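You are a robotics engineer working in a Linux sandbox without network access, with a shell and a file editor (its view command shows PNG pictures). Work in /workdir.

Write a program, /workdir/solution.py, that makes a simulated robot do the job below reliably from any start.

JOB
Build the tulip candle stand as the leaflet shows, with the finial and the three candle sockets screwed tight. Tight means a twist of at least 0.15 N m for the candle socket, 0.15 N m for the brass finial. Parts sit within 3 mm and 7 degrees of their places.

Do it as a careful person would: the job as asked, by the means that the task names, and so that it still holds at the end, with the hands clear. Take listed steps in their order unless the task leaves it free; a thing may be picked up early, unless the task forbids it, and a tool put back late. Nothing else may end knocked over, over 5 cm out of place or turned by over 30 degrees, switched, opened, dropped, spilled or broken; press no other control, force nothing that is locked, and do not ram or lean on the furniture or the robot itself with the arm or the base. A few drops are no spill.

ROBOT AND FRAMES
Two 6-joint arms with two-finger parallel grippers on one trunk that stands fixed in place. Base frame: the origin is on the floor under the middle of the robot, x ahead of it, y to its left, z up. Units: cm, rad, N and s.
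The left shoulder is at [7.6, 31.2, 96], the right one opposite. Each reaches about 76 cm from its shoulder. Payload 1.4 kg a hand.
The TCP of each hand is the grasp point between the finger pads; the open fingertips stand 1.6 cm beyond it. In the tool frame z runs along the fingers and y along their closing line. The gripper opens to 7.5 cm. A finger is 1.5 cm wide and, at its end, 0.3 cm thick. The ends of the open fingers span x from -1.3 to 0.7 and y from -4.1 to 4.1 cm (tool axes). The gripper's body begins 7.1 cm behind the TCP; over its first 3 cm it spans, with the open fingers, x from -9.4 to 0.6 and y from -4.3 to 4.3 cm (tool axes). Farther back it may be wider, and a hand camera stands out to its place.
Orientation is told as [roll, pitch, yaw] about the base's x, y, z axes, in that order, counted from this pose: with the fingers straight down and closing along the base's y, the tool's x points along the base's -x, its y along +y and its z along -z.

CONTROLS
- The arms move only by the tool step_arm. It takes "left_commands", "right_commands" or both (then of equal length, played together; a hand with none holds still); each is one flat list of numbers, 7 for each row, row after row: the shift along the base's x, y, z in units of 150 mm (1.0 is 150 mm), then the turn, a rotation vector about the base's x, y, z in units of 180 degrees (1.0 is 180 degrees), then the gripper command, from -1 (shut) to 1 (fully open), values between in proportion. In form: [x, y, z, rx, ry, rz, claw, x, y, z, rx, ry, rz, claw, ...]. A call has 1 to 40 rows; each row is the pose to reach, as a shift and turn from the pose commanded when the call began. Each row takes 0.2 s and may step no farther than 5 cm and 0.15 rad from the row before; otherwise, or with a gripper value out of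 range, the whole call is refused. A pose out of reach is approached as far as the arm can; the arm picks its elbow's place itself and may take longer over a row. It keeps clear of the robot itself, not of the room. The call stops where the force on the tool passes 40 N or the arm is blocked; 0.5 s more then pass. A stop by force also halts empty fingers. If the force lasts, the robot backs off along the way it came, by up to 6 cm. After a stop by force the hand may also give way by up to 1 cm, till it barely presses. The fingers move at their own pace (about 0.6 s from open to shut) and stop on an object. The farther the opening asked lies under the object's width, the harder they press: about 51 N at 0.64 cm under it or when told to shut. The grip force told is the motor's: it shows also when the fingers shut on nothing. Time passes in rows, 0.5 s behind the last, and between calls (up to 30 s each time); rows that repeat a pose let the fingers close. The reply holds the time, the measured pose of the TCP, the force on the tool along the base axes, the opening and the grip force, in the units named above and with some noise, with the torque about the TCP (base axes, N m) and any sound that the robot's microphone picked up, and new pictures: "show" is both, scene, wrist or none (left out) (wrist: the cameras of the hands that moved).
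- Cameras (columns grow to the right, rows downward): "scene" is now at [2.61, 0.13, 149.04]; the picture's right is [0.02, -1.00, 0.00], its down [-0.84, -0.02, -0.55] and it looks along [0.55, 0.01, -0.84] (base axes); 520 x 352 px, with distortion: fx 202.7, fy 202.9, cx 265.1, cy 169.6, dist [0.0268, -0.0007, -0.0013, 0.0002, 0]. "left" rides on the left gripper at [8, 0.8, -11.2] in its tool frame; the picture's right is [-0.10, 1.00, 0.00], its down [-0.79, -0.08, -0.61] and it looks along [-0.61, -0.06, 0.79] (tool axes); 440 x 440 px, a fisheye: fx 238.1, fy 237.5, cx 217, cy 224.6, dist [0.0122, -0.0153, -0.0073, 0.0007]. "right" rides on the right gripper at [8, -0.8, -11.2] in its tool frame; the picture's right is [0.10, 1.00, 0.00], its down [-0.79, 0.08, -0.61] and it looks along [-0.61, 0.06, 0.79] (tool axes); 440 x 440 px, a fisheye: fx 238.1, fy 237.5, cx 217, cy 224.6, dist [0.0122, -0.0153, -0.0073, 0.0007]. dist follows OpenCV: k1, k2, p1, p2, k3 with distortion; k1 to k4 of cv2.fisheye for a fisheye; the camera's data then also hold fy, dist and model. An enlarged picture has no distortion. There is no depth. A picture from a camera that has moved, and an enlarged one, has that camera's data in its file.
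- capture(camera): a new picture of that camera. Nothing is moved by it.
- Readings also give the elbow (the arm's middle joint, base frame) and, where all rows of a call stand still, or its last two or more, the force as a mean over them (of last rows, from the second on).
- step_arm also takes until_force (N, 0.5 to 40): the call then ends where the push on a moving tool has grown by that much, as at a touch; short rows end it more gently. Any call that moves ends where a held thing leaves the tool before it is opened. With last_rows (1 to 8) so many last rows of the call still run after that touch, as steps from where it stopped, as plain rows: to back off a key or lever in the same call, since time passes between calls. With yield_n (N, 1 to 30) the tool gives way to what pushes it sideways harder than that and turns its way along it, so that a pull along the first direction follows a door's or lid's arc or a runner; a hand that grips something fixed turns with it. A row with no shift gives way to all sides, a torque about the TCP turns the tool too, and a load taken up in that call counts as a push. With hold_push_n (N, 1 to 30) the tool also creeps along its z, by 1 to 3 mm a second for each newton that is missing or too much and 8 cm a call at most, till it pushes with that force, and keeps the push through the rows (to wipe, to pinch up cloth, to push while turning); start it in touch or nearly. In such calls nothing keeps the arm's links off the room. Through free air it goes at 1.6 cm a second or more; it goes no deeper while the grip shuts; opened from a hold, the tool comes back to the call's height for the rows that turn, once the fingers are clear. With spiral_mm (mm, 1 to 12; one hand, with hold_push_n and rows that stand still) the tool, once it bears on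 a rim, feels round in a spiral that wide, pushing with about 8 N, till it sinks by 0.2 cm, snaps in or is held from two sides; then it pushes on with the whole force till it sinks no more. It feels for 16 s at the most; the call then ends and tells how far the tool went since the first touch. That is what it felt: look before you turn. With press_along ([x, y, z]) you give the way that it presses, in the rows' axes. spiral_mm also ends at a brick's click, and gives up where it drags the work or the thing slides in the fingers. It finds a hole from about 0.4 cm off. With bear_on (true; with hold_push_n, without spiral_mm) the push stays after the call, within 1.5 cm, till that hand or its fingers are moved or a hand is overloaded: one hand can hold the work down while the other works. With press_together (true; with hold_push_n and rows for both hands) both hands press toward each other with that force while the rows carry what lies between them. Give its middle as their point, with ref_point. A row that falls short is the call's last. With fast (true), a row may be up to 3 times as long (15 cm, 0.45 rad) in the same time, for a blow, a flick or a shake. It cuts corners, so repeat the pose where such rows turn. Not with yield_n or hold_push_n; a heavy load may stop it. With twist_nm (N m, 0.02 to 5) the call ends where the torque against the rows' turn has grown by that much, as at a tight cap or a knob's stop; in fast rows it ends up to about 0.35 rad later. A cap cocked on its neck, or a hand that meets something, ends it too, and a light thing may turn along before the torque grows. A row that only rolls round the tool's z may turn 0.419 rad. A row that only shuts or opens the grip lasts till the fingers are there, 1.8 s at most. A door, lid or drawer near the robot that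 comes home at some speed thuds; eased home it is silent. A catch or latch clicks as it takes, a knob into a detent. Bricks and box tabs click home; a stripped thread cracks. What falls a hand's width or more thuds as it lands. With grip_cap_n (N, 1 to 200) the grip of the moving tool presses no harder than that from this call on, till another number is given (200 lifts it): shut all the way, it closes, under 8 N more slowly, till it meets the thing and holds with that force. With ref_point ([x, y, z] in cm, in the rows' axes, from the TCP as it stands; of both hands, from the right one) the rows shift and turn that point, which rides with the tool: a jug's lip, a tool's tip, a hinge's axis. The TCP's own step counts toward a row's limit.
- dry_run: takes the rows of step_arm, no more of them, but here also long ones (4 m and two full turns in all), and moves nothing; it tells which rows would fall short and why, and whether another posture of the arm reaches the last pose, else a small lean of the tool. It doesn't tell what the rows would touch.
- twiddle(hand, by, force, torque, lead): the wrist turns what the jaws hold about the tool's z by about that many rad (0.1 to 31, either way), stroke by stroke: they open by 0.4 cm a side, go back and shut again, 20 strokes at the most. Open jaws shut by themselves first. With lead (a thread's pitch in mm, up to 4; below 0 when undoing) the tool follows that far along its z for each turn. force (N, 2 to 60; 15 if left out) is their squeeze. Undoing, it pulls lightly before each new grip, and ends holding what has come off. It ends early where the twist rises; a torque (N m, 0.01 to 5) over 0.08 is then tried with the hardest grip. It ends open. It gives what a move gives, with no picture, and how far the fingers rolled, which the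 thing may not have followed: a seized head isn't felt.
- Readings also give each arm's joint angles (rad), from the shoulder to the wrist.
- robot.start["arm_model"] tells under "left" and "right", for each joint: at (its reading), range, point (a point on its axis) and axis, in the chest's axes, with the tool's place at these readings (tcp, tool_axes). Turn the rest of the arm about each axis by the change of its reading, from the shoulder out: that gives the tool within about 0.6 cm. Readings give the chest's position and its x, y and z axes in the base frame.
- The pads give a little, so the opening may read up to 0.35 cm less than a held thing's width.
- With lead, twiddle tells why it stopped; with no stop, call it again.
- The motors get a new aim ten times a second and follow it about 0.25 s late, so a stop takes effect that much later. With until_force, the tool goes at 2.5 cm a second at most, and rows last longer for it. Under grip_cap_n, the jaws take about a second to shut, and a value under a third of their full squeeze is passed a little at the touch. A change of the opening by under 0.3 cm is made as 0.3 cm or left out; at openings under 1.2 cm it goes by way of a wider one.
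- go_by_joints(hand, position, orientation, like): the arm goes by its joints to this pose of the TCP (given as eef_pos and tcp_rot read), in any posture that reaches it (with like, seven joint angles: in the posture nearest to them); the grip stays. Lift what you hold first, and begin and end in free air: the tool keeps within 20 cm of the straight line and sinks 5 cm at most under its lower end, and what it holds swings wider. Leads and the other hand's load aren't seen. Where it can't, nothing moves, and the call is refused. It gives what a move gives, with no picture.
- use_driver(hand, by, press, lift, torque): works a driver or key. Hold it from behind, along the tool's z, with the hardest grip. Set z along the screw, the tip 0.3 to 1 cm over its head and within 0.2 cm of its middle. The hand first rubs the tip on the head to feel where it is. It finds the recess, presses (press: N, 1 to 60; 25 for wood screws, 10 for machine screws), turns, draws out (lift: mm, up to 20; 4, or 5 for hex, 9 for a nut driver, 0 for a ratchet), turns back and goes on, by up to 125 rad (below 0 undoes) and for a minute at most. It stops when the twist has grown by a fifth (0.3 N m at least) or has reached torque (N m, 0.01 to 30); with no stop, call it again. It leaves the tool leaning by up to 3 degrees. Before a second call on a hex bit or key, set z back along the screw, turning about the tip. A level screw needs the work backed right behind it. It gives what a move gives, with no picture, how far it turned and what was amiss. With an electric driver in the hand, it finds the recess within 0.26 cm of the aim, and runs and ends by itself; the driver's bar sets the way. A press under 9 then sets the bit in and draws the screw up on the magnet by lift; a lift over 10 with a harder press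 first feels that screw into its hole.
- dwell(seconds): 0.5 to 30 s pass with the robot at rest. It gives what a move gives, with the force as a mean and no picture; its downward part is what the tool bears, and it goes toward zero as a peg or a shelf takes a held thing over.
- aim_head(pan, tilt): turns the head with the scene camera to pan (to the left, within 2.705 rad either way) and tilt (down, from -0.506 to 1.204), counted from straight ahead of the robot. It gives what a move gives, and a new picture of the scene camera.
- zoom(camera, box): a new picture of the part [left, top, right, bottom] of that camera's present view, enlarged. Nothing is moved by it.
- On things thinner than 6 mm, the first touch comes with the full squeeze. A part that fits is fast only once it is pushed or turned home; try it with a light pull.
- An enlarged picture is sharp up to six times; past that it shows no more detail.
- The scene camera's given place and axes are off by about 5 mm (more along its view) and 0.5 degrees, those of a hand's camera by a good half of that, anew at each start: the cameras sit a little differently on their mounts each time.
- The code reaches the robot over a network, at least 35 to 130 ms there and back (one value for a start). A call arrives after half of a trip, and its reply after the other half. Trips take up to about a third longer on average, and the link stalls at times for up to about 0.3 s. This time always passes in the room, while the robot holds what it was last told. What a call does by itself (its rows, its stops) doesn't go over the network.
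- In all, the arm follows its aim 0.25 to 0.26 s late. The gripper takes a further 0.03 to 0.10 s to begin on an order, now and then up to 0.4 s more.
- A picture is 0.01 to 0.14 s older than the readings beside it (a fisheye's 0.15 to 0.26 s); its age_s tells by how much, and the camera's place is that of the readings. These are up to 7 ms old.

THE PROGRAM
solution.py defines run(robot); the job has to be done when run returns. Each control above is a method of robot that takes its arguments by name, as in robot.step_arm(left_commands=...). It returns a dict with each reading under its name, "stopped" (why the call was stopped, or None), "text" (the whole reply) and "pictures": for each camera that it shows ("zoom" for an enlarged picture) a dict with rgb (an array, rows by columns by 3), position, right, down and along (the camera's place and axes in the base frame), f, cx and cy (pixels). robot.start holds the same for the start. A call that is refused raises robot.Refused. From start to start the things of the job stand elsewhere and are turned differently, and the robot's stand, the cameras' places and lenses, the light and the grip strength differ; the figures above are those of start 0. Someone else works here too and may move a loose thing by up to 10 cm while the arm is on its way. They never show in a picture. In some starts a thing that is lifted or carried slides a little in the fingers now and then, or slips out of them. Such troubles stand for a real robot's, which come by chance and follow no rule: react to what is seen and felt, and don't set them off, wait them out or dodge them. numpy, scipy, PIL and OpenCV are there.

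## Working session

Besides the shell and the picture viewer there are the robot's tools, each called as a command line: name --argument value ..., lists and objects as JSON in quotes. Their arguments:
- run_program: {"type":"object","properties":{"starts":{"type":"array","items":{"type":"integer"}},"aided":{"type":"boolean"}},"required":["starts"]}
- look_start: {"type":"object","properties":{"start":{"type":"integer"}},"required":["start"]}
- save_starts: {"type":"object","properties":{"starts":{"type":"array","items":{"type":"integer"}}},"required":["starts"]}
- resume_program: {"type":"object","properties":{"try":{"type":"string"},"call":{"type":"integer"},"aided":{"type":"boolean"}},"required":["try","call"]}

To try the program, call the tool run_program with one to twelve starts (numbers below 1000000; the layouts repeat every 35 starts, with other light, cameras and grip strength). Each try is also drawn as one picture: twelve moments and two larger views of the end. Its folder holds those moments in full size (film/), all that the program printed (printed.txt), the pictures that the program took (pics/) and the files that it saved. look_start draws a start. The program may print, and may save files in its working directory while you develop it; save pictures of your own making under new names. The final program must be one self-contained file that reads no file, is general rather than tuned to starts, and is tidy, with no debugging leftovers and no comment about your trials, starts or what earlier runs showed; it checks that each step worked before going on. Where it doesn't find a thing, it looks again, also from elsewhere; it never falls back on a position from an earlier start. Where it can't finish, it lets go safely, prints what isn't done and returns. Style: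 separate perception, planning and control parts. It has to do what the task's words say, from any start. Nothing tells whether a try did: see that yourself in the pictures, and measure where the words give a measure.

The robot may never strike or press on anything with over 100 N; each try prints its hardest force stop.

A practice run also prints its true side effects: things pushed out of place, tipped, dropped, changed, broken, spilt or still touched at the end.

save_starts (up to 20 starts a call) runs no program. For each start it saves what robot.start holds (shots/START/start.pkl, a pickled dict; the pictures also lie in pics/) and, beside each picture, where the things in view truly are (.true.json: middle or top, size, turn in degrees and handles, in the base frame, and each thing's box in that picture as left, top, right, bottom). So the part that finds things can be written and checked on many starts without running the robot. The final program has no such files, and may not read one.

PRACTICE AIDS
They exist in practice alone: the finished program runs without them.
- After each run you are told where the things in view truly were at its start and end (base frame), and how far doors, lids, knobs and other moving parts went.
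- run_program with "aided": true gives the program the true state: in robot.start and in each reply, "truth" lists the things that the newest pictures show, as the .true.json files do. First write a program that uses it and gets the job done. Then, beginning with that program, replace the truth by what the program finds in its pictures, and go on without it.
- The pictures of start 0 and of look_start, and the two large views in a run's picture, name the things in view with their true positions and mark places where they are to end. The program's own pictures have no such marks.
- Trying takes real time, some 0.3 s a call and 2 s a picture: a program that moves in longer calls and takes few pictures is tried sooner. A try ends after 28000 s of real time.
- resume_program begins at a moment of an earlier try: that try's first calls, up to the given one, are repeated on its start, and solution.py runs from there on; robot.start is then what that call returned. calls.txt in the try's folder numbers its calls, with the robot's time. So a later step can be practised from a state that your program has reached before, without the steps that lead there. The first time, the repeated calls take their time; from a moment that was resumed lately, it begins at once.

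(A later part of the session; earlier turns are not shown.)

```bash
cd /workdir; cat a47.py; cat a46.py; cat dry.py; cat x13.py
```

```text
"overlay of hand balls on the gripper pictures"
import sys,off,pickle,numpy as np
off.boot(('dev.py',))
G=pickle.load(open('runs/030_start55/grip.pkl','rb')); ims=[]
for tag,rgb,f,c,cam,w in G:
    if len(sys.argv)>1 and tag not in sys.argv[1]: continue
    s=float(sys.argv[2]) if len(sys.argv)>2 else 1.0
    im=np.ascontiguousarray(cv2.resize((255*(rgb/255.)**0.5).astype(np.uint8),None,fx=s,fy=s,interpolation=cv2.INTER_CUBIC))
    B=hand_balls(round(w,1)); P=apply(inv(cam),B[:,:3]); U=(P[:,:2]/P[:,2:]*f+c+0.5)*s
    if len(sys.argv)<4:
        for u,b,p in zip(U,B,P): cv2.circle(im,tuple(int(16*x) for x in u),max(12,int(16*s*b[3]*f[0]/p[2])),(0,255,0),1,cv2.LINE_AA,4)
    cv2.putText(im,'%s cam %s'%(tag,np.round(cam[:3,3])),(4,18),0,0.6,(255,255,0),2)
    ims.append(im)
h=max(i.shape[0] for i in ims); w=max(i.shape[1] for i in ims); cols=4 if len(ims)>6 else 2 if len(ims)<5 else 3
ims=[np.pad(i,((0,h-i.shape[0]),(0,w-i.shape[1]),(0,0))) for i in ims]; ims+=[0*ims[0]]*(-len(ims)%cols)
Image.fromarray(np.vstack([np.hstack(ims[k:k+cols]) for k in range(0,len(ims),cols)])).save('v/m.png')
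"model clearance between hand and glasses at each pan/socket pick"
import sys,off,re,glob,pickle,numpy as np
off.boot(('dev.py',))
rows=[]
for d in sorted(glob.glob('runs/02[459]_start*')):
    try: st=pickle.load(open(d+'/rec.pkl','rb'))[2]
    except Exception as e: continue
    T=st.get('truth') or []
    gl=[np.array(t['centre']) for t in T if t['name']=='red tulip glass']; pans=[np.array(t['centre']) for t in T if t['name']=='wax pan']
    step=''; first=True
    for l in open(d+'/log.txt'):
        if l.startswith('STEP'): step=l.split()[1]; first=True
        m=re.match(r'\s+choose_fetch (\w+) at \[(.*?)\] tilt (-?\d+) az (-?\d+)',l)
        if m and step.startswith('pan') and first and len(gl)==3 and len(pans)==3:
            first=False
            p=np.array(m[2].split(),float); pan=min(pans,key=lambda q:np.linalg.norm(q[:2]-p[:2]))
            if np.linalg.norm(pan[:2]-p[:2])>2.5: continue
            az=round(int(m[4])/10)*10*DEG; tilt=round(int(m[3])/5)*5*DEG
            tool=grasp(PAN,pose((*pan[:2],74.6)),az,tilt); B=placed(hand_balls(round(PAN.opening,1)),tool)
            best=(9,)
            for g in gl:
                a=np.arange(72)*5*DEG; rim=np.c_[g[0]+2.82*np.cos(a),g[1]+2.82*np.sin(a),0*a+74.6+9.04]
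                gaps=cdist(B[:,:3],rim)-B[:,3:]; i,j=np.unravel_index(np.argmin(gaps),gaps.shape)
                if gaps[i,j]<best[0]: best=(gaps[i,j],apply(inv(tool),rim[j]),hand_balls(round(PAN.opening,1))[i])
            rows.append((best[0],d[5:],step,m[1],round(az/DEG),round(tilt/DEG),best[1],best[2]))
for r in sorted([r for r in rows if r[1][:3]!='024'],key=lambda r:-r[4]): print('%.2f'%r[0],*r[1:6],r[6])
print(len(rows))
"kinematic dry run of the whole job on recorded surveys: dry.py DX RUN..."
from off import *; boot(())
import os,time,traceback
def head(path,n=8):
    f=open(path,'rb'); R=[pickle.load(f) for _ in range(n)]
    for _,_,r in R:
        for p in (r.get('pictures') or {}).values():
            if isinstance(p['rgb'],bytes): p['rgb']=cv2.imdecode(np.frombuffer(p['rgb'],np.uint8),1)
    return R
class Fake:
    Refused=ValueError
    def __init__(s,R,z): s.R=R; s.start=R[0][2]; s.z=z
    def go_by_joints(s,**k): return s.R[1 if k['hand']=='left' else 2][2]
    def aim_head(s,**k): return s.R[3][2]
    def zoom(s,**k): return s.R[s.z.pop(0)][2]
class NoFit:
    def support(s,*a): return 1
    def undo(s): pass
    def retry(s,*a): pass
    def promising(s,*a): pass
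J=[None]; LOW=[]
def follow(arm,track,*a,**k):
    plan=J[0].plan; others=[plan.posture(plan.other(arm))]
    fr=min(plan.posture(arm,j).freedom(others) for j in track[::2]+track[-1:])
    if fr<0: LOW.append('%s:%.1f'%('>'.join(f.name for f in traceback.extract_stack()[-4:-1]),fr))
    arm.joints=arm.aim=track[-1]; arm.cached=(None,None); arm.force=arm.torque=np.zeros(3); ROWS[0]+=len(track)
ROWS=[0]
def grip(arm,opening,squeeze=None): arm.opening=arm.width=min(opening,7.5)
def clasp(h,arm,kind,sq): arm.opening=0; arm.width=2*kind.grip_radius-0.08
def feed(h,arm,seat,az): arm.move(holding_at(arm.held,seat,0,az))
def screw(h,arm,seat):
    _,tilt,first,angle=h.plan.choose_stroke(arm,seat)
    if tilt is None: raise Trouble('no room to turn')
    NOTE.append('%s t%d a%d'%(arm.side[0],tilt/DEG+.5,angle/DEG+.5))
    h.swing(arm,seat,first,tilt); h.turn(arm,seat,angle); h.swing(arm,seat,first-angle/2,max(tilt,20*DEG))
NOTE=[]
dx=float(sys.argv[1]); saved={c:dict(c.__dict__) for c in (Eyes,Arm,Hands,Planner)}
for run in sys.argv[2:]:
    for c,d in saved.items():
        for k,v in d.items():
            if callable(v) or isinstance(v,staticmethod): setattr(c,k,v)
    R=head('/workdir/runs/014_start%s/rec.pkl'%run); job=J[0]=Job(Fake(R,[5,4,6])); eyes=job.eyes; t=time.time(); LOW.clear(); NOTE.clear(); ROWS[0]=0
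    job.look_round()
    for th in [t for r in R for t in r[2].get('truth',[])]:
        c=np.array(th['centre']); p=next((p for p in eyes.lost if p.kind.name.split()[-1]==th['name'].split()[-1] and p.kind.round),None)
        if p and min(np.linalg.norm(q.at[:2,3]-c[:2]) for q in eyes.parts)>3:
            p.put(eyes.table,pose((c[0],c[1],0.6)),np.zeros(6)); eyes.lost.remove(p); eyes.parts.append(p)
    print(run,'lost',[p.kind for p in eyes.lost],'nearest x %.1f'%(dx+min(p.at[0,3] for p in eyes.loose)),'%.0f s'%(time.time()-t))
    for p in eyes.parts: p.nominal[0,3]+=dx
    eyes.layout=Layout([c+(dx,0) for c in eyes.layout.outlines])
    Arm.follow=follow; Arm.grip=grip; Arm.settle=lambda a,g,*k: a.move(g); Arm.slacken=lambda a,g: a.move(g)
    Hands.clasp=clasp; Hands.feed=Hands.lower=feed; Hands.screw=screw
    for n in 'whole zoom check_round remember survey search_with map_trays'.split(): setattr(Eyes,n,lambda *a,**k:None)
    Eyes.fit=Eyes.look=lambda *a,**k:NoFit(); Eyes.missing=lambda s:[]
    def wrapw(*a,_w=Planner.way_to_watch):
        v=_w(*a)
        if v is None: NOTE.append('NOWATCH')
        return v
    Planner.way_to_watch=wrapw
    def wrapf(s,parts,seat=None,_w=Planner.choose_fetch):
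        v=_w(s,parts,seat)
        if v is None or abs(v[2]/DEG-30)>1: NOTE.append('%s:%s'%(parts and parts[0].kind,v and '%s%d'%(v[0].side[0],v[2]/DEG+.5)))
        return v
    Planner.choose_fetch=wrapf
    def wrapr(s,arm,goal,_w=Planner.route):
        try: return _w(s,arm,goal)
        except Trouble:
            np.set_printoptions(precision=1,suppress=True); oth=[s.posture(s.other(arm))]; room=s.obstacles([arm.held],floor=1.5)
            print('   route fail','>'.join(f.name for f in traceback.extract_stack()[-5:-1]),arm.side,arm.held,'other',s.other(arm).at[:3,3])
            for j in np.linspace(arm.joints,arm.solve(goal),7):
                P=s.posture(arm,j); print('      ',P.at[:3,3],np.array(attitude(P.at))/DEG,'room %.2f self %.1f other %.1f clear %.1f'%(arm.chain.room(j),P.freedom([]),P.freedom(oth),room.clearance(P.balls)),'hand-inner %.1f'%apart(P.hand,P.inner),np.round(j,2).tolist())
            raise
    Planner.route=wrapr
    job.look_round=lambda:None; job.ATTEMPTS=2
    for a in job.arms: follow(a,[a.chain.inverse(job.plan.rest_pose(a))])
    try: job.build()
    except Trouble as e: print('GAVE UP',e)
    job.finish(); print('   %.0f s rows %d'%(time.time()-t,ROWS[0]),NOTE,LOW,flush=True)
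def _b(job):
    job.insist(job.look_round)
    for arm, tray in zip(job.arms, job.eyes.layout.trays): job.insist(job.calibrate, arm, tray)
    left, right = job.arms; eyes = job.eyes; out = []
    def shoot(who, tag):
        c = apply(right.at, (-3, 0, -7))
        pic = eyes.zoom(who, c, 13)
        fit = eyes.fit([pic], [right])
        out.append((tag, pic.rgb, pic.focal, pic.centre, inv(right.at) @ pic.camera.at, right.width))
        pickle.dump(out, open('grip.pkl', 'wb'))
    eyes.turn_head(-0.3, 0.85)
    for tag, at, az, tilt, roll in [('a', (36, -14, 110), 60, 90, 0), ('b', (36, -14, 110), 60, 90, 45), ('c', (36, -14, 110), 60, 90, 90), ('d', (36, -14, 110), 60, 90, -45),
                              ('e', (36, -14, 110), 60, 90, -90), ('f', (40, -18, 118), 10, 120, 0), ('g', (34, -10, 122), 80, 130, 0), ('h', (36, -20, 104), 0, 45, 0), ('i', (36, -20, 104), 0, 45, 90)]:
        try:
            right.opening = 7.2
            goal = pose(at, pointing(az * DEG, tilt * DEG) @ rot(Z * roll * DEG))
            j = right.chain.inverse(goal, right.joints)
            if right.chain.room(j) < 0.05: print('skip', tag); continue
            n = math.ceil(np.abs(j - right.joints).max() / 0.07) + 3
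            right.follow([right.joints + t * (j - right.joints) for t in eased(n)])
            right.link.call('dwell', seconds=0.5)
            shoot(None, tag)
        except Trouble as t: print('Trouble', tag, t)
    def go(arm, goal):
        j = arm.chain.inverse(goal, arm.joints)
        if arm.chain.room(j) < 0.05: raise NoWay('reach')
        arm.follow([arm.joints + t * (j - arm.joints) for t in eased(math.ceil(np.abs(j - arm.joints).max() / 0.07) + 3)]); arm.link.call('dwell', seconds=0.5)
    go(left, pose((27, 17, 112), pointing(-75 * DEG, 52 * DEG)))
    for tag, az, tilt, roll in [('j', 75, 90, 0), ('k', 75, 90, 90), ('l', 75, 60, 0), ('m', 40, 90, 0), ('n', 0, 30, 0), ('o', -30, 30, 0), ('p', 60, 30, 0)]:
        try:
            go(right, pose((33, -8, 116), pointing(az * DEG, tilt * DEG) @ rot(Z * roll * DEG))); shoot(left, tag)
        except Trouble as t: print('Trouble', tag, t)
    go(right, job.plan.rest_pose(right))
    raise KeyboardInterrupt
Job.build = _b
```

```bash
cd /workdir; cat src/10_geom.py src/20_shape.py src/25_parts.py
```

```text
"""Builds the tulip candle stand.

Perception fits the edges of known shapes to the pictures and keeps one estimate of the cameras, the hands and the parts.
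Planning chooses grasps and ways from that estimate. Control plays them on the soft arms and checks each by sight or feel.
"""

import math
from contextlib import suppress
from functools import cached_property, lru_cache
from itertools import combinations, product

import cv2
import numpy as np
from scipy.linalg import block_diag
from scipy.optimize import linear_sum_assignment
from scipy.spatial import ConvexHull
from scipy.spatial.distance import cdist
from scipy.spatial.transform import Rotation


class Trouble(Exception):
    """A step did not go as it should."""


class NoWay(Trouble):
    """A move cannot be planned."""


class Stop(Trouble):
    """The robot ended a move early, for the reason given."""


# =====================================================================================
# Geometry (centimetres and radians; a pose is a 4 x 4 matrix)
# =====================================================================================

X, Y, Z = np.eye(3)
DEG = math.pi / 180
FINGERS_DOWN = np.diag([-1.0, 1.0, -1.0])


def unit(v):
    v = np.asarray(v, float)
    return v / np.maximum(np.linalg.norm(v, axis=-1, keepdims=True), 1e-12)


def rot(vector):
    return cv2.Rodrigues(np.array(vector, float))[0]


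def rotvec(matrix):
    return Rotation.from_matrix(matrix).as_rotvec()


def square_up(matrix):
    left, _, right = np.linalg.svd(matrix)
    return left @ right


def pose(position=(0, 0, 0), axes=None):
    out = np.eye(4)
    out[:3, 3] = position
    if axes is not None:
        out[:3, :3] = axes
    return out


def upright(position, yaw=0.0):
    return pose(position, rot(Z * yaw))


def inv(a):
    return pose(-a[:3, :3].T @ a[:3, 3], a[:3, :3].T)


def apply(a, points):
    return np.asarray(points, float) @ a[:3, :3].T + a[:3, 3]


def shifted(a, shift):
    return pose(a[:3, 3] + shift, a[:3, :3])


def nudged(a, twist):
    """The pose shifted by twist[:3] and turned about its own origin by twist[3:]."""
    return pose(a[:3, 3] + twist[:3], rot(twist[3:]) @ a[:3, :3])


def difference(a, b):
    """The twist that nudges b into a."""
    return np.r_[a[:3, 3] - b[:3, 3], rotvec(a[:3, :3] @ b[:3, :3].T)]


def between(a, b, share):
    return nudged(a, share * difference(b, a))


def lever(arm):
    """Carries a twist about one point over to a point that lies arm away from it."""
    out = np.eye(6)
    out[:3, 3:] = [[0, arm[2], -arm[1]], [-arm[2], 0, arm[0]], [arm[1], -arm[0], 0]]
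    return out


def both(axes):
    """Turns the two halves of a twist."""
    out = np.zeros((6, 6))
    out[:3, :3] = out[3:, 3:] = axes
    return out


def turned_about(a, point, angle):
    """The pose turned about the vertical through a point."""
    return upright(point, angle) @ pose(-np.asarray(point)) @ a


def turn_between(a, b):
    """The shortest rotation that takes direction a to direction b."""
    axis = np.cross(a, b)
    return rot(unit(axis) * math.atan2(np.linalg.norm(axis), np.dot(a, b)))


def heading(azimuth):
    return np.array([math.cos(azimuth), math.sin(azimuth), 0.0])


def azimuth_of(v):
    return math.atan2(v[1], v[0])


def wrap(angle, period=2 * math.pi):
    return (angle + period / 2) % period - period / 2


def ramp(values, low, high):
    return np.clip((values - low) / (high - low), 0, 1)


def box_gaps(beyond):
    """Distances from a box, from how far points lie beyond its faces along the last axis."""
    return np.linalg.norm(np.maximum(beyond, 0), axis=-1) + np.minimum(beyond.max(axis=-1), 0)


def lean_of(a):
    return math.acos(min(1.0, max(-1.0, a[2, 2])))


def is_lying(a):
    return a[2, 2] < 0.7


def pointing(azimuth, tilt):
    """Tool axes with the closing line level and the fingers tilted from straight down toward an azimuth."""
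    return rot(Z * azimuth) @ rot(-Y * tilt) @ FINGERS_DOWN


def attitude(tool):
    """The azimuth and the tilt in which a tool is pointing."""
    azimuth = azimuth_of(tool[:3, 1]) - math.pi / 2
    return azimuth, math.atan2(tool[:3, 2] @ heading(azimuth), -tool[2, 2])


def eased(count):
    t = np.arange(1, count + 1) / count
    return t * t * (3 - 2 * t)


def line(start, goal, stride=1.5, sweep=0.0):
    """Tool poses, one a row, along a straight way that begins and ends gently; a joint may turn by sweep on it."""
    twist = difference(goal, start)
    count = math.ceil(1.5 * max(np.linalg.norm(twist[:3]) / stride, max(np.linalg.norm(twist[3:]), sweep) / 0.08) + 0.5)
    return [nudged(start, share * twist) for share in eased(count)]


# =====================================================================================
# Perception: shapes, with the edges that they show and the sight lines that they block
# =====================================================================================

class Shape:
    """A rigid body made of turned surfaces and convex blocks."""

    def __init__(self, spacing=0.15, error=0.03):
        self.spacing, self.error = spacing, error
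        self.cones, self.blocks, self.creases, self.flanks = [], [], [], []
        self.reach = 0.0

    def lathe(self, profile, at=None, smooth=()):
        """A surface turned about z from (radius, height) points, with the material on their left.

        Corners listed in smooth show an edge only as an outline.
        """
        at = np.eye(4) if at is None else at
        profile = np.asarray(profile, float)
        self.reach = max(self.reach, np.linalg.norm(at[:3, 3]) + np.linalg.norm(profile, axis=1).max())
        step = unit(np.diff(profile, axis=0))
        normals = np.c_[step[:, 1], -step[:, 0]]
        for i, ((r0, z0), (r1, z1)) in enumerate(zip(profile[:-1], profile[1:])):
            self.cones.append(np.r_[at[:3, 3], at[:3, 2], r0, z0, r1, z1])
            if abs(z1 - z0) > 0.1 and normals[i, 0] > 0:
                count = max(1, round(math.hypot(r1 - r0, z1 - z0) / self.spacing))
                for t in (np.arange(count) + 0.5) / count:
                    self.flanks.append(np.r_[at[:3, 3], at[:3, 2], r0 + t * (r1 - r0), z0 + t * (z1 - z0), normals[i]])
        for i in range(1, len(profile) - 1):
            radius, height = profile[i]
            if radius < 0.05:
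                continue
            count = max(12, round(2 * math.pi * radius / self.spacing))
            angle = np.arange(count) * 2 * math.pi / count
            out = np.outer(np.cos(angle), at[:3, 0]) + np.outer(np.sin(angle), at[:3, 1])
            up = at[:3, 2]
            self.creases.append(np.c_[at[:3, 3] + radius * out + height * up, np.cross(up, out),
                                      normals[i - 1, 0] * out + normals[i - 1, 1] * up,
                                      normals[i, 0] * out + normals[i, 1] * up, np.full(count, i not in smooth)])
        return self

    def tube(self, path, radius):
        """A bent rod through the given points."""
        path = np.asarray(path, float)
        for a, b in zip(path[:-1], path[1:]):
            self.lathe([(radius, 0), (radius, np.linalg.norm(b - a))], pose(a, turn_between(Z, unit(b - a))))
        return self

    def block(self, corners, at=None, edges=True):
        """A convex block from its corners."""
        corners = np.asarray(corners, float) if at is None else apply(at, corners)
        self.reach = max(self.reach, np.linalg.norm(corners, axis=1).max())
        planes = ConvexHull(corners).equations
        _, first = np.unique(np.round(planes, 4) + 0.0, axis=0, return_index=True)
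        planes = planes[np.sort(first)]
        self.blocks.append(planes)
        if edges:
            on = np.abs(corners @ planes[:, :3].T + planes[:, 3]) < 1e-3
            for i in range(len(corners)):
                for j in range(i):
                    faces = np.flatnonzero(on[i] & on[j])
                    if len(faces) == 2:
                        self.edge(corners[i], corners[j], *planes[faces, :3])
        return self

    def box(self, x, y, z, at=None, edges=True):
        return self.block(list(product(x, y, z)), at, edges)

    def edge(self, a, b, normal_a, normal_b, crease=True):
        """A straight edge between two faces; unless it is a crease it shows only as an outline."""
        count = max(1, round(np.linalg.norm(b - a) / self.spacing))
        t = (np.arange(count) + 0.5) / count
        rest = np.r_[unit(b - a), normal_a, normal_b, crease]
        self.creases.append(np.c_[a + np.outer(t, b - a), np.tile(rest, (count, 1))])
        return self

    @cached_property
    def packed(self):
        """The cones, blocks, creases and flanks of the finished shape, as arrays."""
        most = max([len(b) for b in self.blocks], default=1)
        blocks = np.array([np.vstack([b] + [b[:1]] * (most - len(b))) for b in self.blocks]).reshape(-1, most, 4)
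        return np.array(self.cones).reshape(-1, 10), blocks, np.vstack(self.creases), np.array(self.flanks).reshape(-1, 10)

    def edges(self, eye):
        """Edge points as seen from eye: place, tangent, outward normal, is outline, can show."""
        _, _, creases, flanks = self.packed
        view = unit(eye - creases[:, :3])
        facing_a, facing_b = (np.sum(view * creases[:, k:k + 3], axis=1) for k in (6, 9))
        outline = facing_a * facing_b < 0
        shows = outline | ((creases[:, 12] > 0) & (facing_a > 0) & (facing_b > 0))
        parts = [(creases[:, :3], creases[:, 3:6], unit(creases[:, 6:9] + creases[:, 9:12]), outline, shows)]
        origin, axis = flanks[:, :3], flanks[:, 3:6]
        radius, height, n_out, n_up = (flanks[:, k, None] for k in range(6, 10))
        eye_up = np.sum((eye - origin) * axis, axis=1, keepdims=True)
        across = eye - origin - eye_up * axis
        distance = np.maximum(np.linalg.norm(across, axis=1, keepdims=True), 1e-9)
        cosine = (radius - n_up / n_out * (eye_up - height)) / distance
        exists = np.abs(cosine[:, 0]) < 0.98
        cosine = np.clip(cosine, -1, 1)
        for side in (1, -1):
            out = (cosine * across + side * np.sqrt(1 - cosine ** 2) * np.cross(axis, across)) / distance
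            parts.append((origin + radius * out + height * axis, n_out * axis - n_up * out,
                          n_out * out + n_up * axis, exists, exists))
        return [np.concatenate(column) for column in zip(*parts)]

    def hides(self, eye, points):
        """Which of the points this shape hides from eye."""
        cones, blocks, _, _ = self.packed
        rays = points - eye
        hidden = np.zeros(len(points), bool)
        nearest = eye + rays * np.clip(-rays @ eye / np.sum(rays * rays, axis=1), 0, 1)[:, None]
        if not np.any(np.linalg.norm(nearest, axis=1) < self.reach):
            return hidden
        with np.errstate(divide='ignore', invalid='ignore'):
            if len(cones):
                offset, axis = eye - cones[:, :3], cones[:, 3:6]
                r0, z0, r1, z1 = cones[:, 6:].T
                eye_up, ray_up = np.sum(offset * axis, axis=1), rays @ axis.T
                aa = np.sum(rays * rays, axis=1)[:, None] - ray_up ** 2
                ab = rays @ offset.T - ray_up * eye_up
                bb = np.sum(offset * offset, axis=1) - eye_up ** 2
                flat = np.abs(z1 - z0) < 1e-3
                t = (z0 - eye_up) / ray_up
                square = aa * t * t + 2 * ab * t + bb
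                hit = flat & (t > 0) & (t < 1) & ((square - r0 ** 2) * (square - r1 ** 2) < 0)
                slope = (r1 - r0) / np.where(flat, 1, z1 - z0)
                base = r0 + slope * (eye_up - z0)
                a, b, c = aa - (slope * ray_up) ** 2, ab - base * slope * ray_up, bb - base ** 2
                root = np.sqrt(b * b - a * c)
                for t in ((root - b) / a, (-root - b) / a):
                    height = eye_up + t * ray_up
                    hit |= ~flat & (t > 0) & (t < 1) & ((height - z0) * (height - z1) < 0)
                hidden |= hit.any(axis=1)
            if len(blocks):
                rate = np.einsum('bfk,nk->nbf', blocks[:, :, :3], rays)
                t = -(blocks[:, :, :3] @ eye + blocks[:, :, 3]) / rate
                enters = np.where(rate < 0, t, 0).max(axis=2)
                leaves = np.where(rate >= 0, t, 1).min(axis=2)
                hidden |= (enters < np.minimum(leaves, 1)).any(axis=1)
        return hidden


# =====================================================================================
# What the parts look like, where they go and how they are held
# =====================================================================================

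POCKET_RADIUS, PLATE_TOP, POCKET_TOP, POST_TOP, STUD_TOP = 1.8, 10.5, 12.5, 13.4, 15.8
CUP_REACH, CUP_TOP, CUP_STUD_TOP, PEG_TOP = 6.6, 3.6, 4.8, 3.06
FOOT_RADIUS, FOOT_HEEL = 6.8, 5.7
TRAY_FLOOR, RIM_TOP, RIM_WIDTH = 0.6, 1.7, 1.1
FULL_OPENING = 7.5
THIRD = 2 * math.pi / 3


def foot_shape():
    shape = Shape().lathe([
        (0, 0), (6.8, 0), (6.8, 2.0), (6.2, 2.6), (3.6, 2.6), (3.0, 3.2), (1.1, 4.2), (0.9, 4.95), (1.75, 6.42),
        (0.79, 8.42), (1.39, 9.39), (2.9, 10.18), (2.9, PLATE_TOP), (0.85, PLATE_TOP), (0.85, POST_TOP),
        (0.37, POST_TOP), (0.37, STUD_TOP - 0.08), (0.29, STUD_TOP), (0, STUD_TOP)])
    for k in range(3):
        at = upright((0, 0, 0), k * THIRD)
        shape.box((POCKET_RADIUS - 0.82, POCKET_RADIUS + 0.82), (-0.82, 0.82), (PLATE_TOP + 0.002, POCKET_TOP), at)
        shape.block([(x, y, z) for y in (-0.38, 0.38)
                     for x, z in ((2.3, 9.59), (2.3, 10.49), (6.98, 10.29), (6.98, 10.49))], at)
        shape.box((5.94, 6.98), (-0.484, 0.484), (10.492, 10.88), at)
    return shape


def branch_shape():
    shape = Shape().box((-0.57, 0.56), (-0.57, 0.57), (2.07, PEG_TOP)).box((-0.45, 0.45), (-0.45, 0.45), (0, 2.068))
    shape.tube([(x, 0, z) for x, z in ((0.56, 2.57), (1.58, 2.57), (2.37, 2.21), (3.14, 1.27), (4.03, 0.8),
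                                       (5.51, 0.8), (6.33, 1.25), (6.68, 2.16))], 0.385)
    return shape.lathe([(0, 2.39), (0.48, 2.39), (0.89, 2.6), (0.89, CUP_TOP), (0.27, CUP_TOP),
                        (0.27, CUP_STUD_TOP - 0.08), (0.19, CUP_STUD_TOP), (0, CUP_STUD_TOP)], pose((CUP_REACH, 0, 0)))


def candle_shape():
    return turned([(0, 0), (0.7, 0), (0.7, 5.59), (0.31, 6.2), (0, 6.2)], smooth=(2,))


def turned(profile, smooth=()):
    return Shape().lathe(profile, smooth=smooth)


def toppled(slope, height, spin=0.0):
    """The pose of a part that has tipped: its axis rises by a slope from a height, and it has spun about that axis."""
    return pose(height * Z, rot(Y * (90 - slope) * DEG) @ rot(Z * spin * DEG))


class Kind:
    """One kind of part.

    bulk lists upright cylinders (x, y, radius, bottom, top) that enclose it. It is gripped on a round side of
    grip_radius that stands grip_at along its x, with the fingertips tip_height above its bottom. stored is its shape
    together with its holder. A search for it begins where its tint shows, taken as the point mark, and must score likeness;
    it stands in one of some yaws, or lies in one of the falls, or stands on its head and then has the shape upended.
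    """

    def __init__(self, name, shape, bulk, weight, grip_radius, tip_height, squeeze, likeness, grip_at=0.0,
                 count=3, tint='brass', mark=None, stored=None, yaws=(0.0,), falls=(), upended=None, screws=False):
        self.name, self.shape, self.bulk, self.weight = name, shape, np.array(bulk, float), weight
        self.count, self.tint, self.stored, self.upended, self.likeness = count, tint, stored or shape, upended, likeness
        self.rests, self.round, self.screws = [upright((0, 0, 0), yaw) for yaw in yaws], len(yaws) == 1, screws
        self.falls = [upright((0, 0, 0), yaw) @ fall for fall in falls for yaw in np.arange(0, 360, 10) * DEG]
        self.grip_radius, self.tip_height, self.squeeze, self.grip_at = grip_radius, tip_height, squeeze, grip_at
        self.opening = min(2 * grip_radius + 1.6, FULL_OPENING)
        self.height = self.bulk[:, 4].max()
        gripped = np.linalg.norm(self.bulk[:, :2] - (grip_at, 0), axis=1) < 0.5
        self.lift = max(3.5, self.bulk[gripped, 4].max() - tip_height + 0.6)
        back, front = np.min(self.bulk[:, 0] - self.bulk[:, 2]), np.max(self.bulk[:, 0] + self.bulk[:, 2])
        self.middle = np.array([(back + front) / 2, 0, self.height / 2])
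        self.size = math.hypot(front - back, self.height) / 2
        self.mark = self.middle if mark is None else np.array(mark, float)
        self.grip_point = np.array([grip_at, 0, tip_height + 0.6])

    def cylinders(self, at):
        """Upright cylinders (x, y, z, radius, half the height) that stand for it at a pose."""
        x, y, radius, low, high = self.bulk.T
        if not is_lying(at):
            return np.c_[apply(at, np.c_[x, y, (low + high) / 2]), radius, (high - low) / 2 + radius * math.sin(lean_of(at))]
        inset = np.minimum(radius, high - low) / 2
        return np.vstack([np.c_[apply(at, np.c_[x, y, z]), radius, radius] for z in np.linspace(low + inset, high - inset, 5)])

    def __repr__(self):
        return self.name


FOOT = Kind('foot', foot_shape(),
            [(0, 0, 6.8, 0, 2.6), (0, 0, 2.9, 2.6, POCKET_TOP), (0, 0, 0.85, POCKET_TOP, POST_TOP),
             (0, 0, 0.4, POST_TOP, STUD_TOP)]
            + [(*(r * heading(k * THIRD))[:2], 0.7, 9.7, 10.9) for k in range(3) for r in (3.6, 5.0, 6.4)],
            weight=17.0, grip_radius=0.48, tip_height=10.0, squeeze=200, likeness=0.28, grip_at=6.46,
            count=1, mark=(0, 0, PLATE_TOP), yaws=np.arange(0, 120, 6) * DEG)
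BRANCH = Kind('branch', branch_shape(),
              [(0, 0, 0.8, 0, PEG_TOP), (1.6, 0, 0.7, 1.9, 3.0), (3.0, 0, 0.7, 0.8, 2.3), (4.4, 0, 0.7, 0.4, 1.2),
               (CUP_REACH, 0, 0.9, 0.6, CUP_TOP), (CUP_REACH, 0, 0.3, CUP_TOP, CUP_STUD_TOP)],
              weight=0.8, grip_radius=0.88, tip_height=2.3, squeeze=200, likeness=0.33, grip_at=CUP_REACH,
              mark=(3.3, 0, 1.2), stored=branch_shape().box((-1.0, 1.0), (-1.0, 1.0), (0, 1.8), edges=False),
              yaws=np.arange(0, 360, 10) * DEG,
              falls=[toppled(slope, 0.45, spin) for slope in (3.3, 65) for spin in (92.5, -92.5)])
DISC = Kind('locking disc', turned([(0.42, 0.01), (0.42, 0), (2.59, 0), (2.59, 0.9), (0.42, 1.1), (0.42, 0.01)]),
            [(0, 0, 2.6, 0, 1.1)], weight=0.8, grip_radius=2.59, tip_height=0.15, squeeze=25, likeness=0.6, count=1,
            falls=[toppled(65, 1.1)])
FINIAL = Kind('finial', turned([(0, 0), (1.33, 0), (1.33, 1.8), (0.5, 2.41), (0.78, 3.09), (0.13, 4.3), (0, 4.3)]),
              [(0, 0, 1.35, 0, 2.1), (0, 0, 0.8, 2.1, 4.3)], weight=0.5, grip_radius=1.33, tip_height=0.35, squeeze=32,
              likeness=0.45, count=1, mark=(0, 0, 1.2), falls=[toppled(0, 1.33)], screws=True)
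PAN = Kind('wax pan', turned([(0.36, 0.01), (0.36, 0), (2.78, 0), (2.78, 0.96), (2.66, 0.96), (2.66, 0.2), (0.36, 0.2),
                              (0.36, 0.01)]),
           [(0, 0, 2.8, 0, 1.0)], weight=0.3, grip_radius=2.78, tip_height=0.15, squeeze=20, likeness=0.45,
           falls=[toppled(63, 1.25)])
SOCKET = Kind('candle socket', turned([(0, 0), (1.435, 0), (1.435, 2.4), (1.28, 2.7), (0.9, 2.7), (0.75, 2.52), (0.75, 1.2),
                                       (0, 1.2)], smooth=(2, 5)),
              [(0, 0, 1.45, 0, 2.7)], weight=0.5, grip_radius=1.435, tip_height=1.25, squeeze=32, likeness=0.6,
              falls=[toppled(0, 1.435)], screws=True,
              upended=turned([(0, 0), (1.28, 0), (1.435, 0.3), (1.435, 2.7), (0.41, 2.7), (0.41, 1.7), (0, 1.7)], smooth=(2,)))
CANDLE = Kind('candle', candle_shape(), [(0, 0, 0.7, 0, 6.7)], weight=0.1, grip_radius=0.7, tip_height=2.8, squeeze=12,
              likeness=0.38, tint='wax', stored=candle_shape().lathe([(0, 0), (1.385, 0), (1.385, 1.4), (0.7, 1.4)]),
              falls=[toppled(0, 0.7)])
GLASS = Kind('glass', turned([(1.7, 0.01), (1.7, 0), (1.88, 0), (1.88, 1.68), (1.88, 2.19), (2.76, 4.34), (2.52, 5.66),
                              (2.3, 7.18), (2.82, 9.04), (2.61, 9.04), (2.1, 7.18), (1.7, 0.01)], smooth=(4, 5, 6, 7, 10)),
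             [(0, 0, 1.9, 0, 2.5), (0, 0, 2.85, 2.5, 9.05)], weight=0.5, grip_radius=2.8, tip_height=3.6, squeeze=15,
             likeness=0.3, tint='ruby', falls=[toppled(0.7, 2.7), toppled(11.5, 1.84)])
LOOK_ALIKES = (FOOT,), (GLASS,), (BRANCH,), (PAN, DISC), (SOCKET, FINIAL), (CANDLE,)

# The leaflet's steps: the kind, the kind that carries it, its poses on that, and how far above them it begins to enter.
LEAFLET = [
    (BRANCH, FOOT, [upright(POCKET_RADIUS * heading(k * THIRD) + PLATE_TOP * Z, k * THIRD) for k in range(3)], 2.0),
    (DISC, FOOT, [pose((0, 0, 13.6))], 2.2),
    (FINIAL, FOOT, [pose((0, 0, 14.7))], 1.1),
    (PAN, BRANCH, [pose((CUP_REACH, 0, CUP_TOP))], 1.2),
    (SOCKET, BRANCH, [pose((CUP_REACH, 0, CUP_TOP + 0.22))], 0.98),
    (CANDLE, BRANCH, [pose((CUP_REACH, 0, CUP_TOP + 1.48))], 1.45),
    (GLASS, BRANCH, [pose((CUP_REACH, 0, CUP_TOP + 0.22))], 7.9)]

FINGER_TIP = np.array([0.69, 0.0, 1.45])
FINGER_SECTIONS = np.array([
    [(0.69, 0.0, 1.45), (-0.43, 0.0, 1.44), (-0.43, 0.28, 1.44), (0.69, 0.28, 1.45)],
    [(0.68, 0.02, -0.4), (-2.03, 0.02, -0.4), (-2.03, 0.69, -0.4), (0.68, 0.49, -0.4)],
    [(0.62, 0.11, -3.7), (-4.4, 0.11, -3.7), (-4.4, 0.93, -3.7), (0.62, 1.82, -3.7)],
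    [(0.6, 0.2, -7.1), (-9.4, 0.2, -7.1), (-9.4, 1.5, -7.1), (0.6, 2.6, -7.1)]])


def gripper_shape(opening):
    """The two fingers, of which the outlines near the tips are known well, and the body behind them."""
    shape = Shape(0.15, 0.1)
    for side in (1, -1):
        sections = (FINGER_SECTIONS + (0, opening / 2, 0)) * (1, side, 1)
        for i, (near, far) in enumerate(zip(sections[:-1], sections[1:])):
            shape.block(np.vstack([near, far]), edges=False)
            normals = unit(np.cross(np.roll(far, -1, 0) - near, far - np.roll(near, -1, 0)))
            normals *= np.sign(np.sum(normals * (near - near.mean(axis=0)), axis=1, keepdims=True))
            for j in range(4 if i < 2 else 0):
                shape.edge(near[j], far[j], normals[j - 1], normals[j], crease=False)
                if i == 0:
                    shape.edge(near[j], near[(j + 1) % 4], normals[j], Z, crease=False)
    return shape.box((-9.4, 0.6), (-4.6, 4.6), (-10.1, -6.2), edges=False).box((-7.4, -1.4), (-3, 3), (-20, -10.1), edges=False)
```

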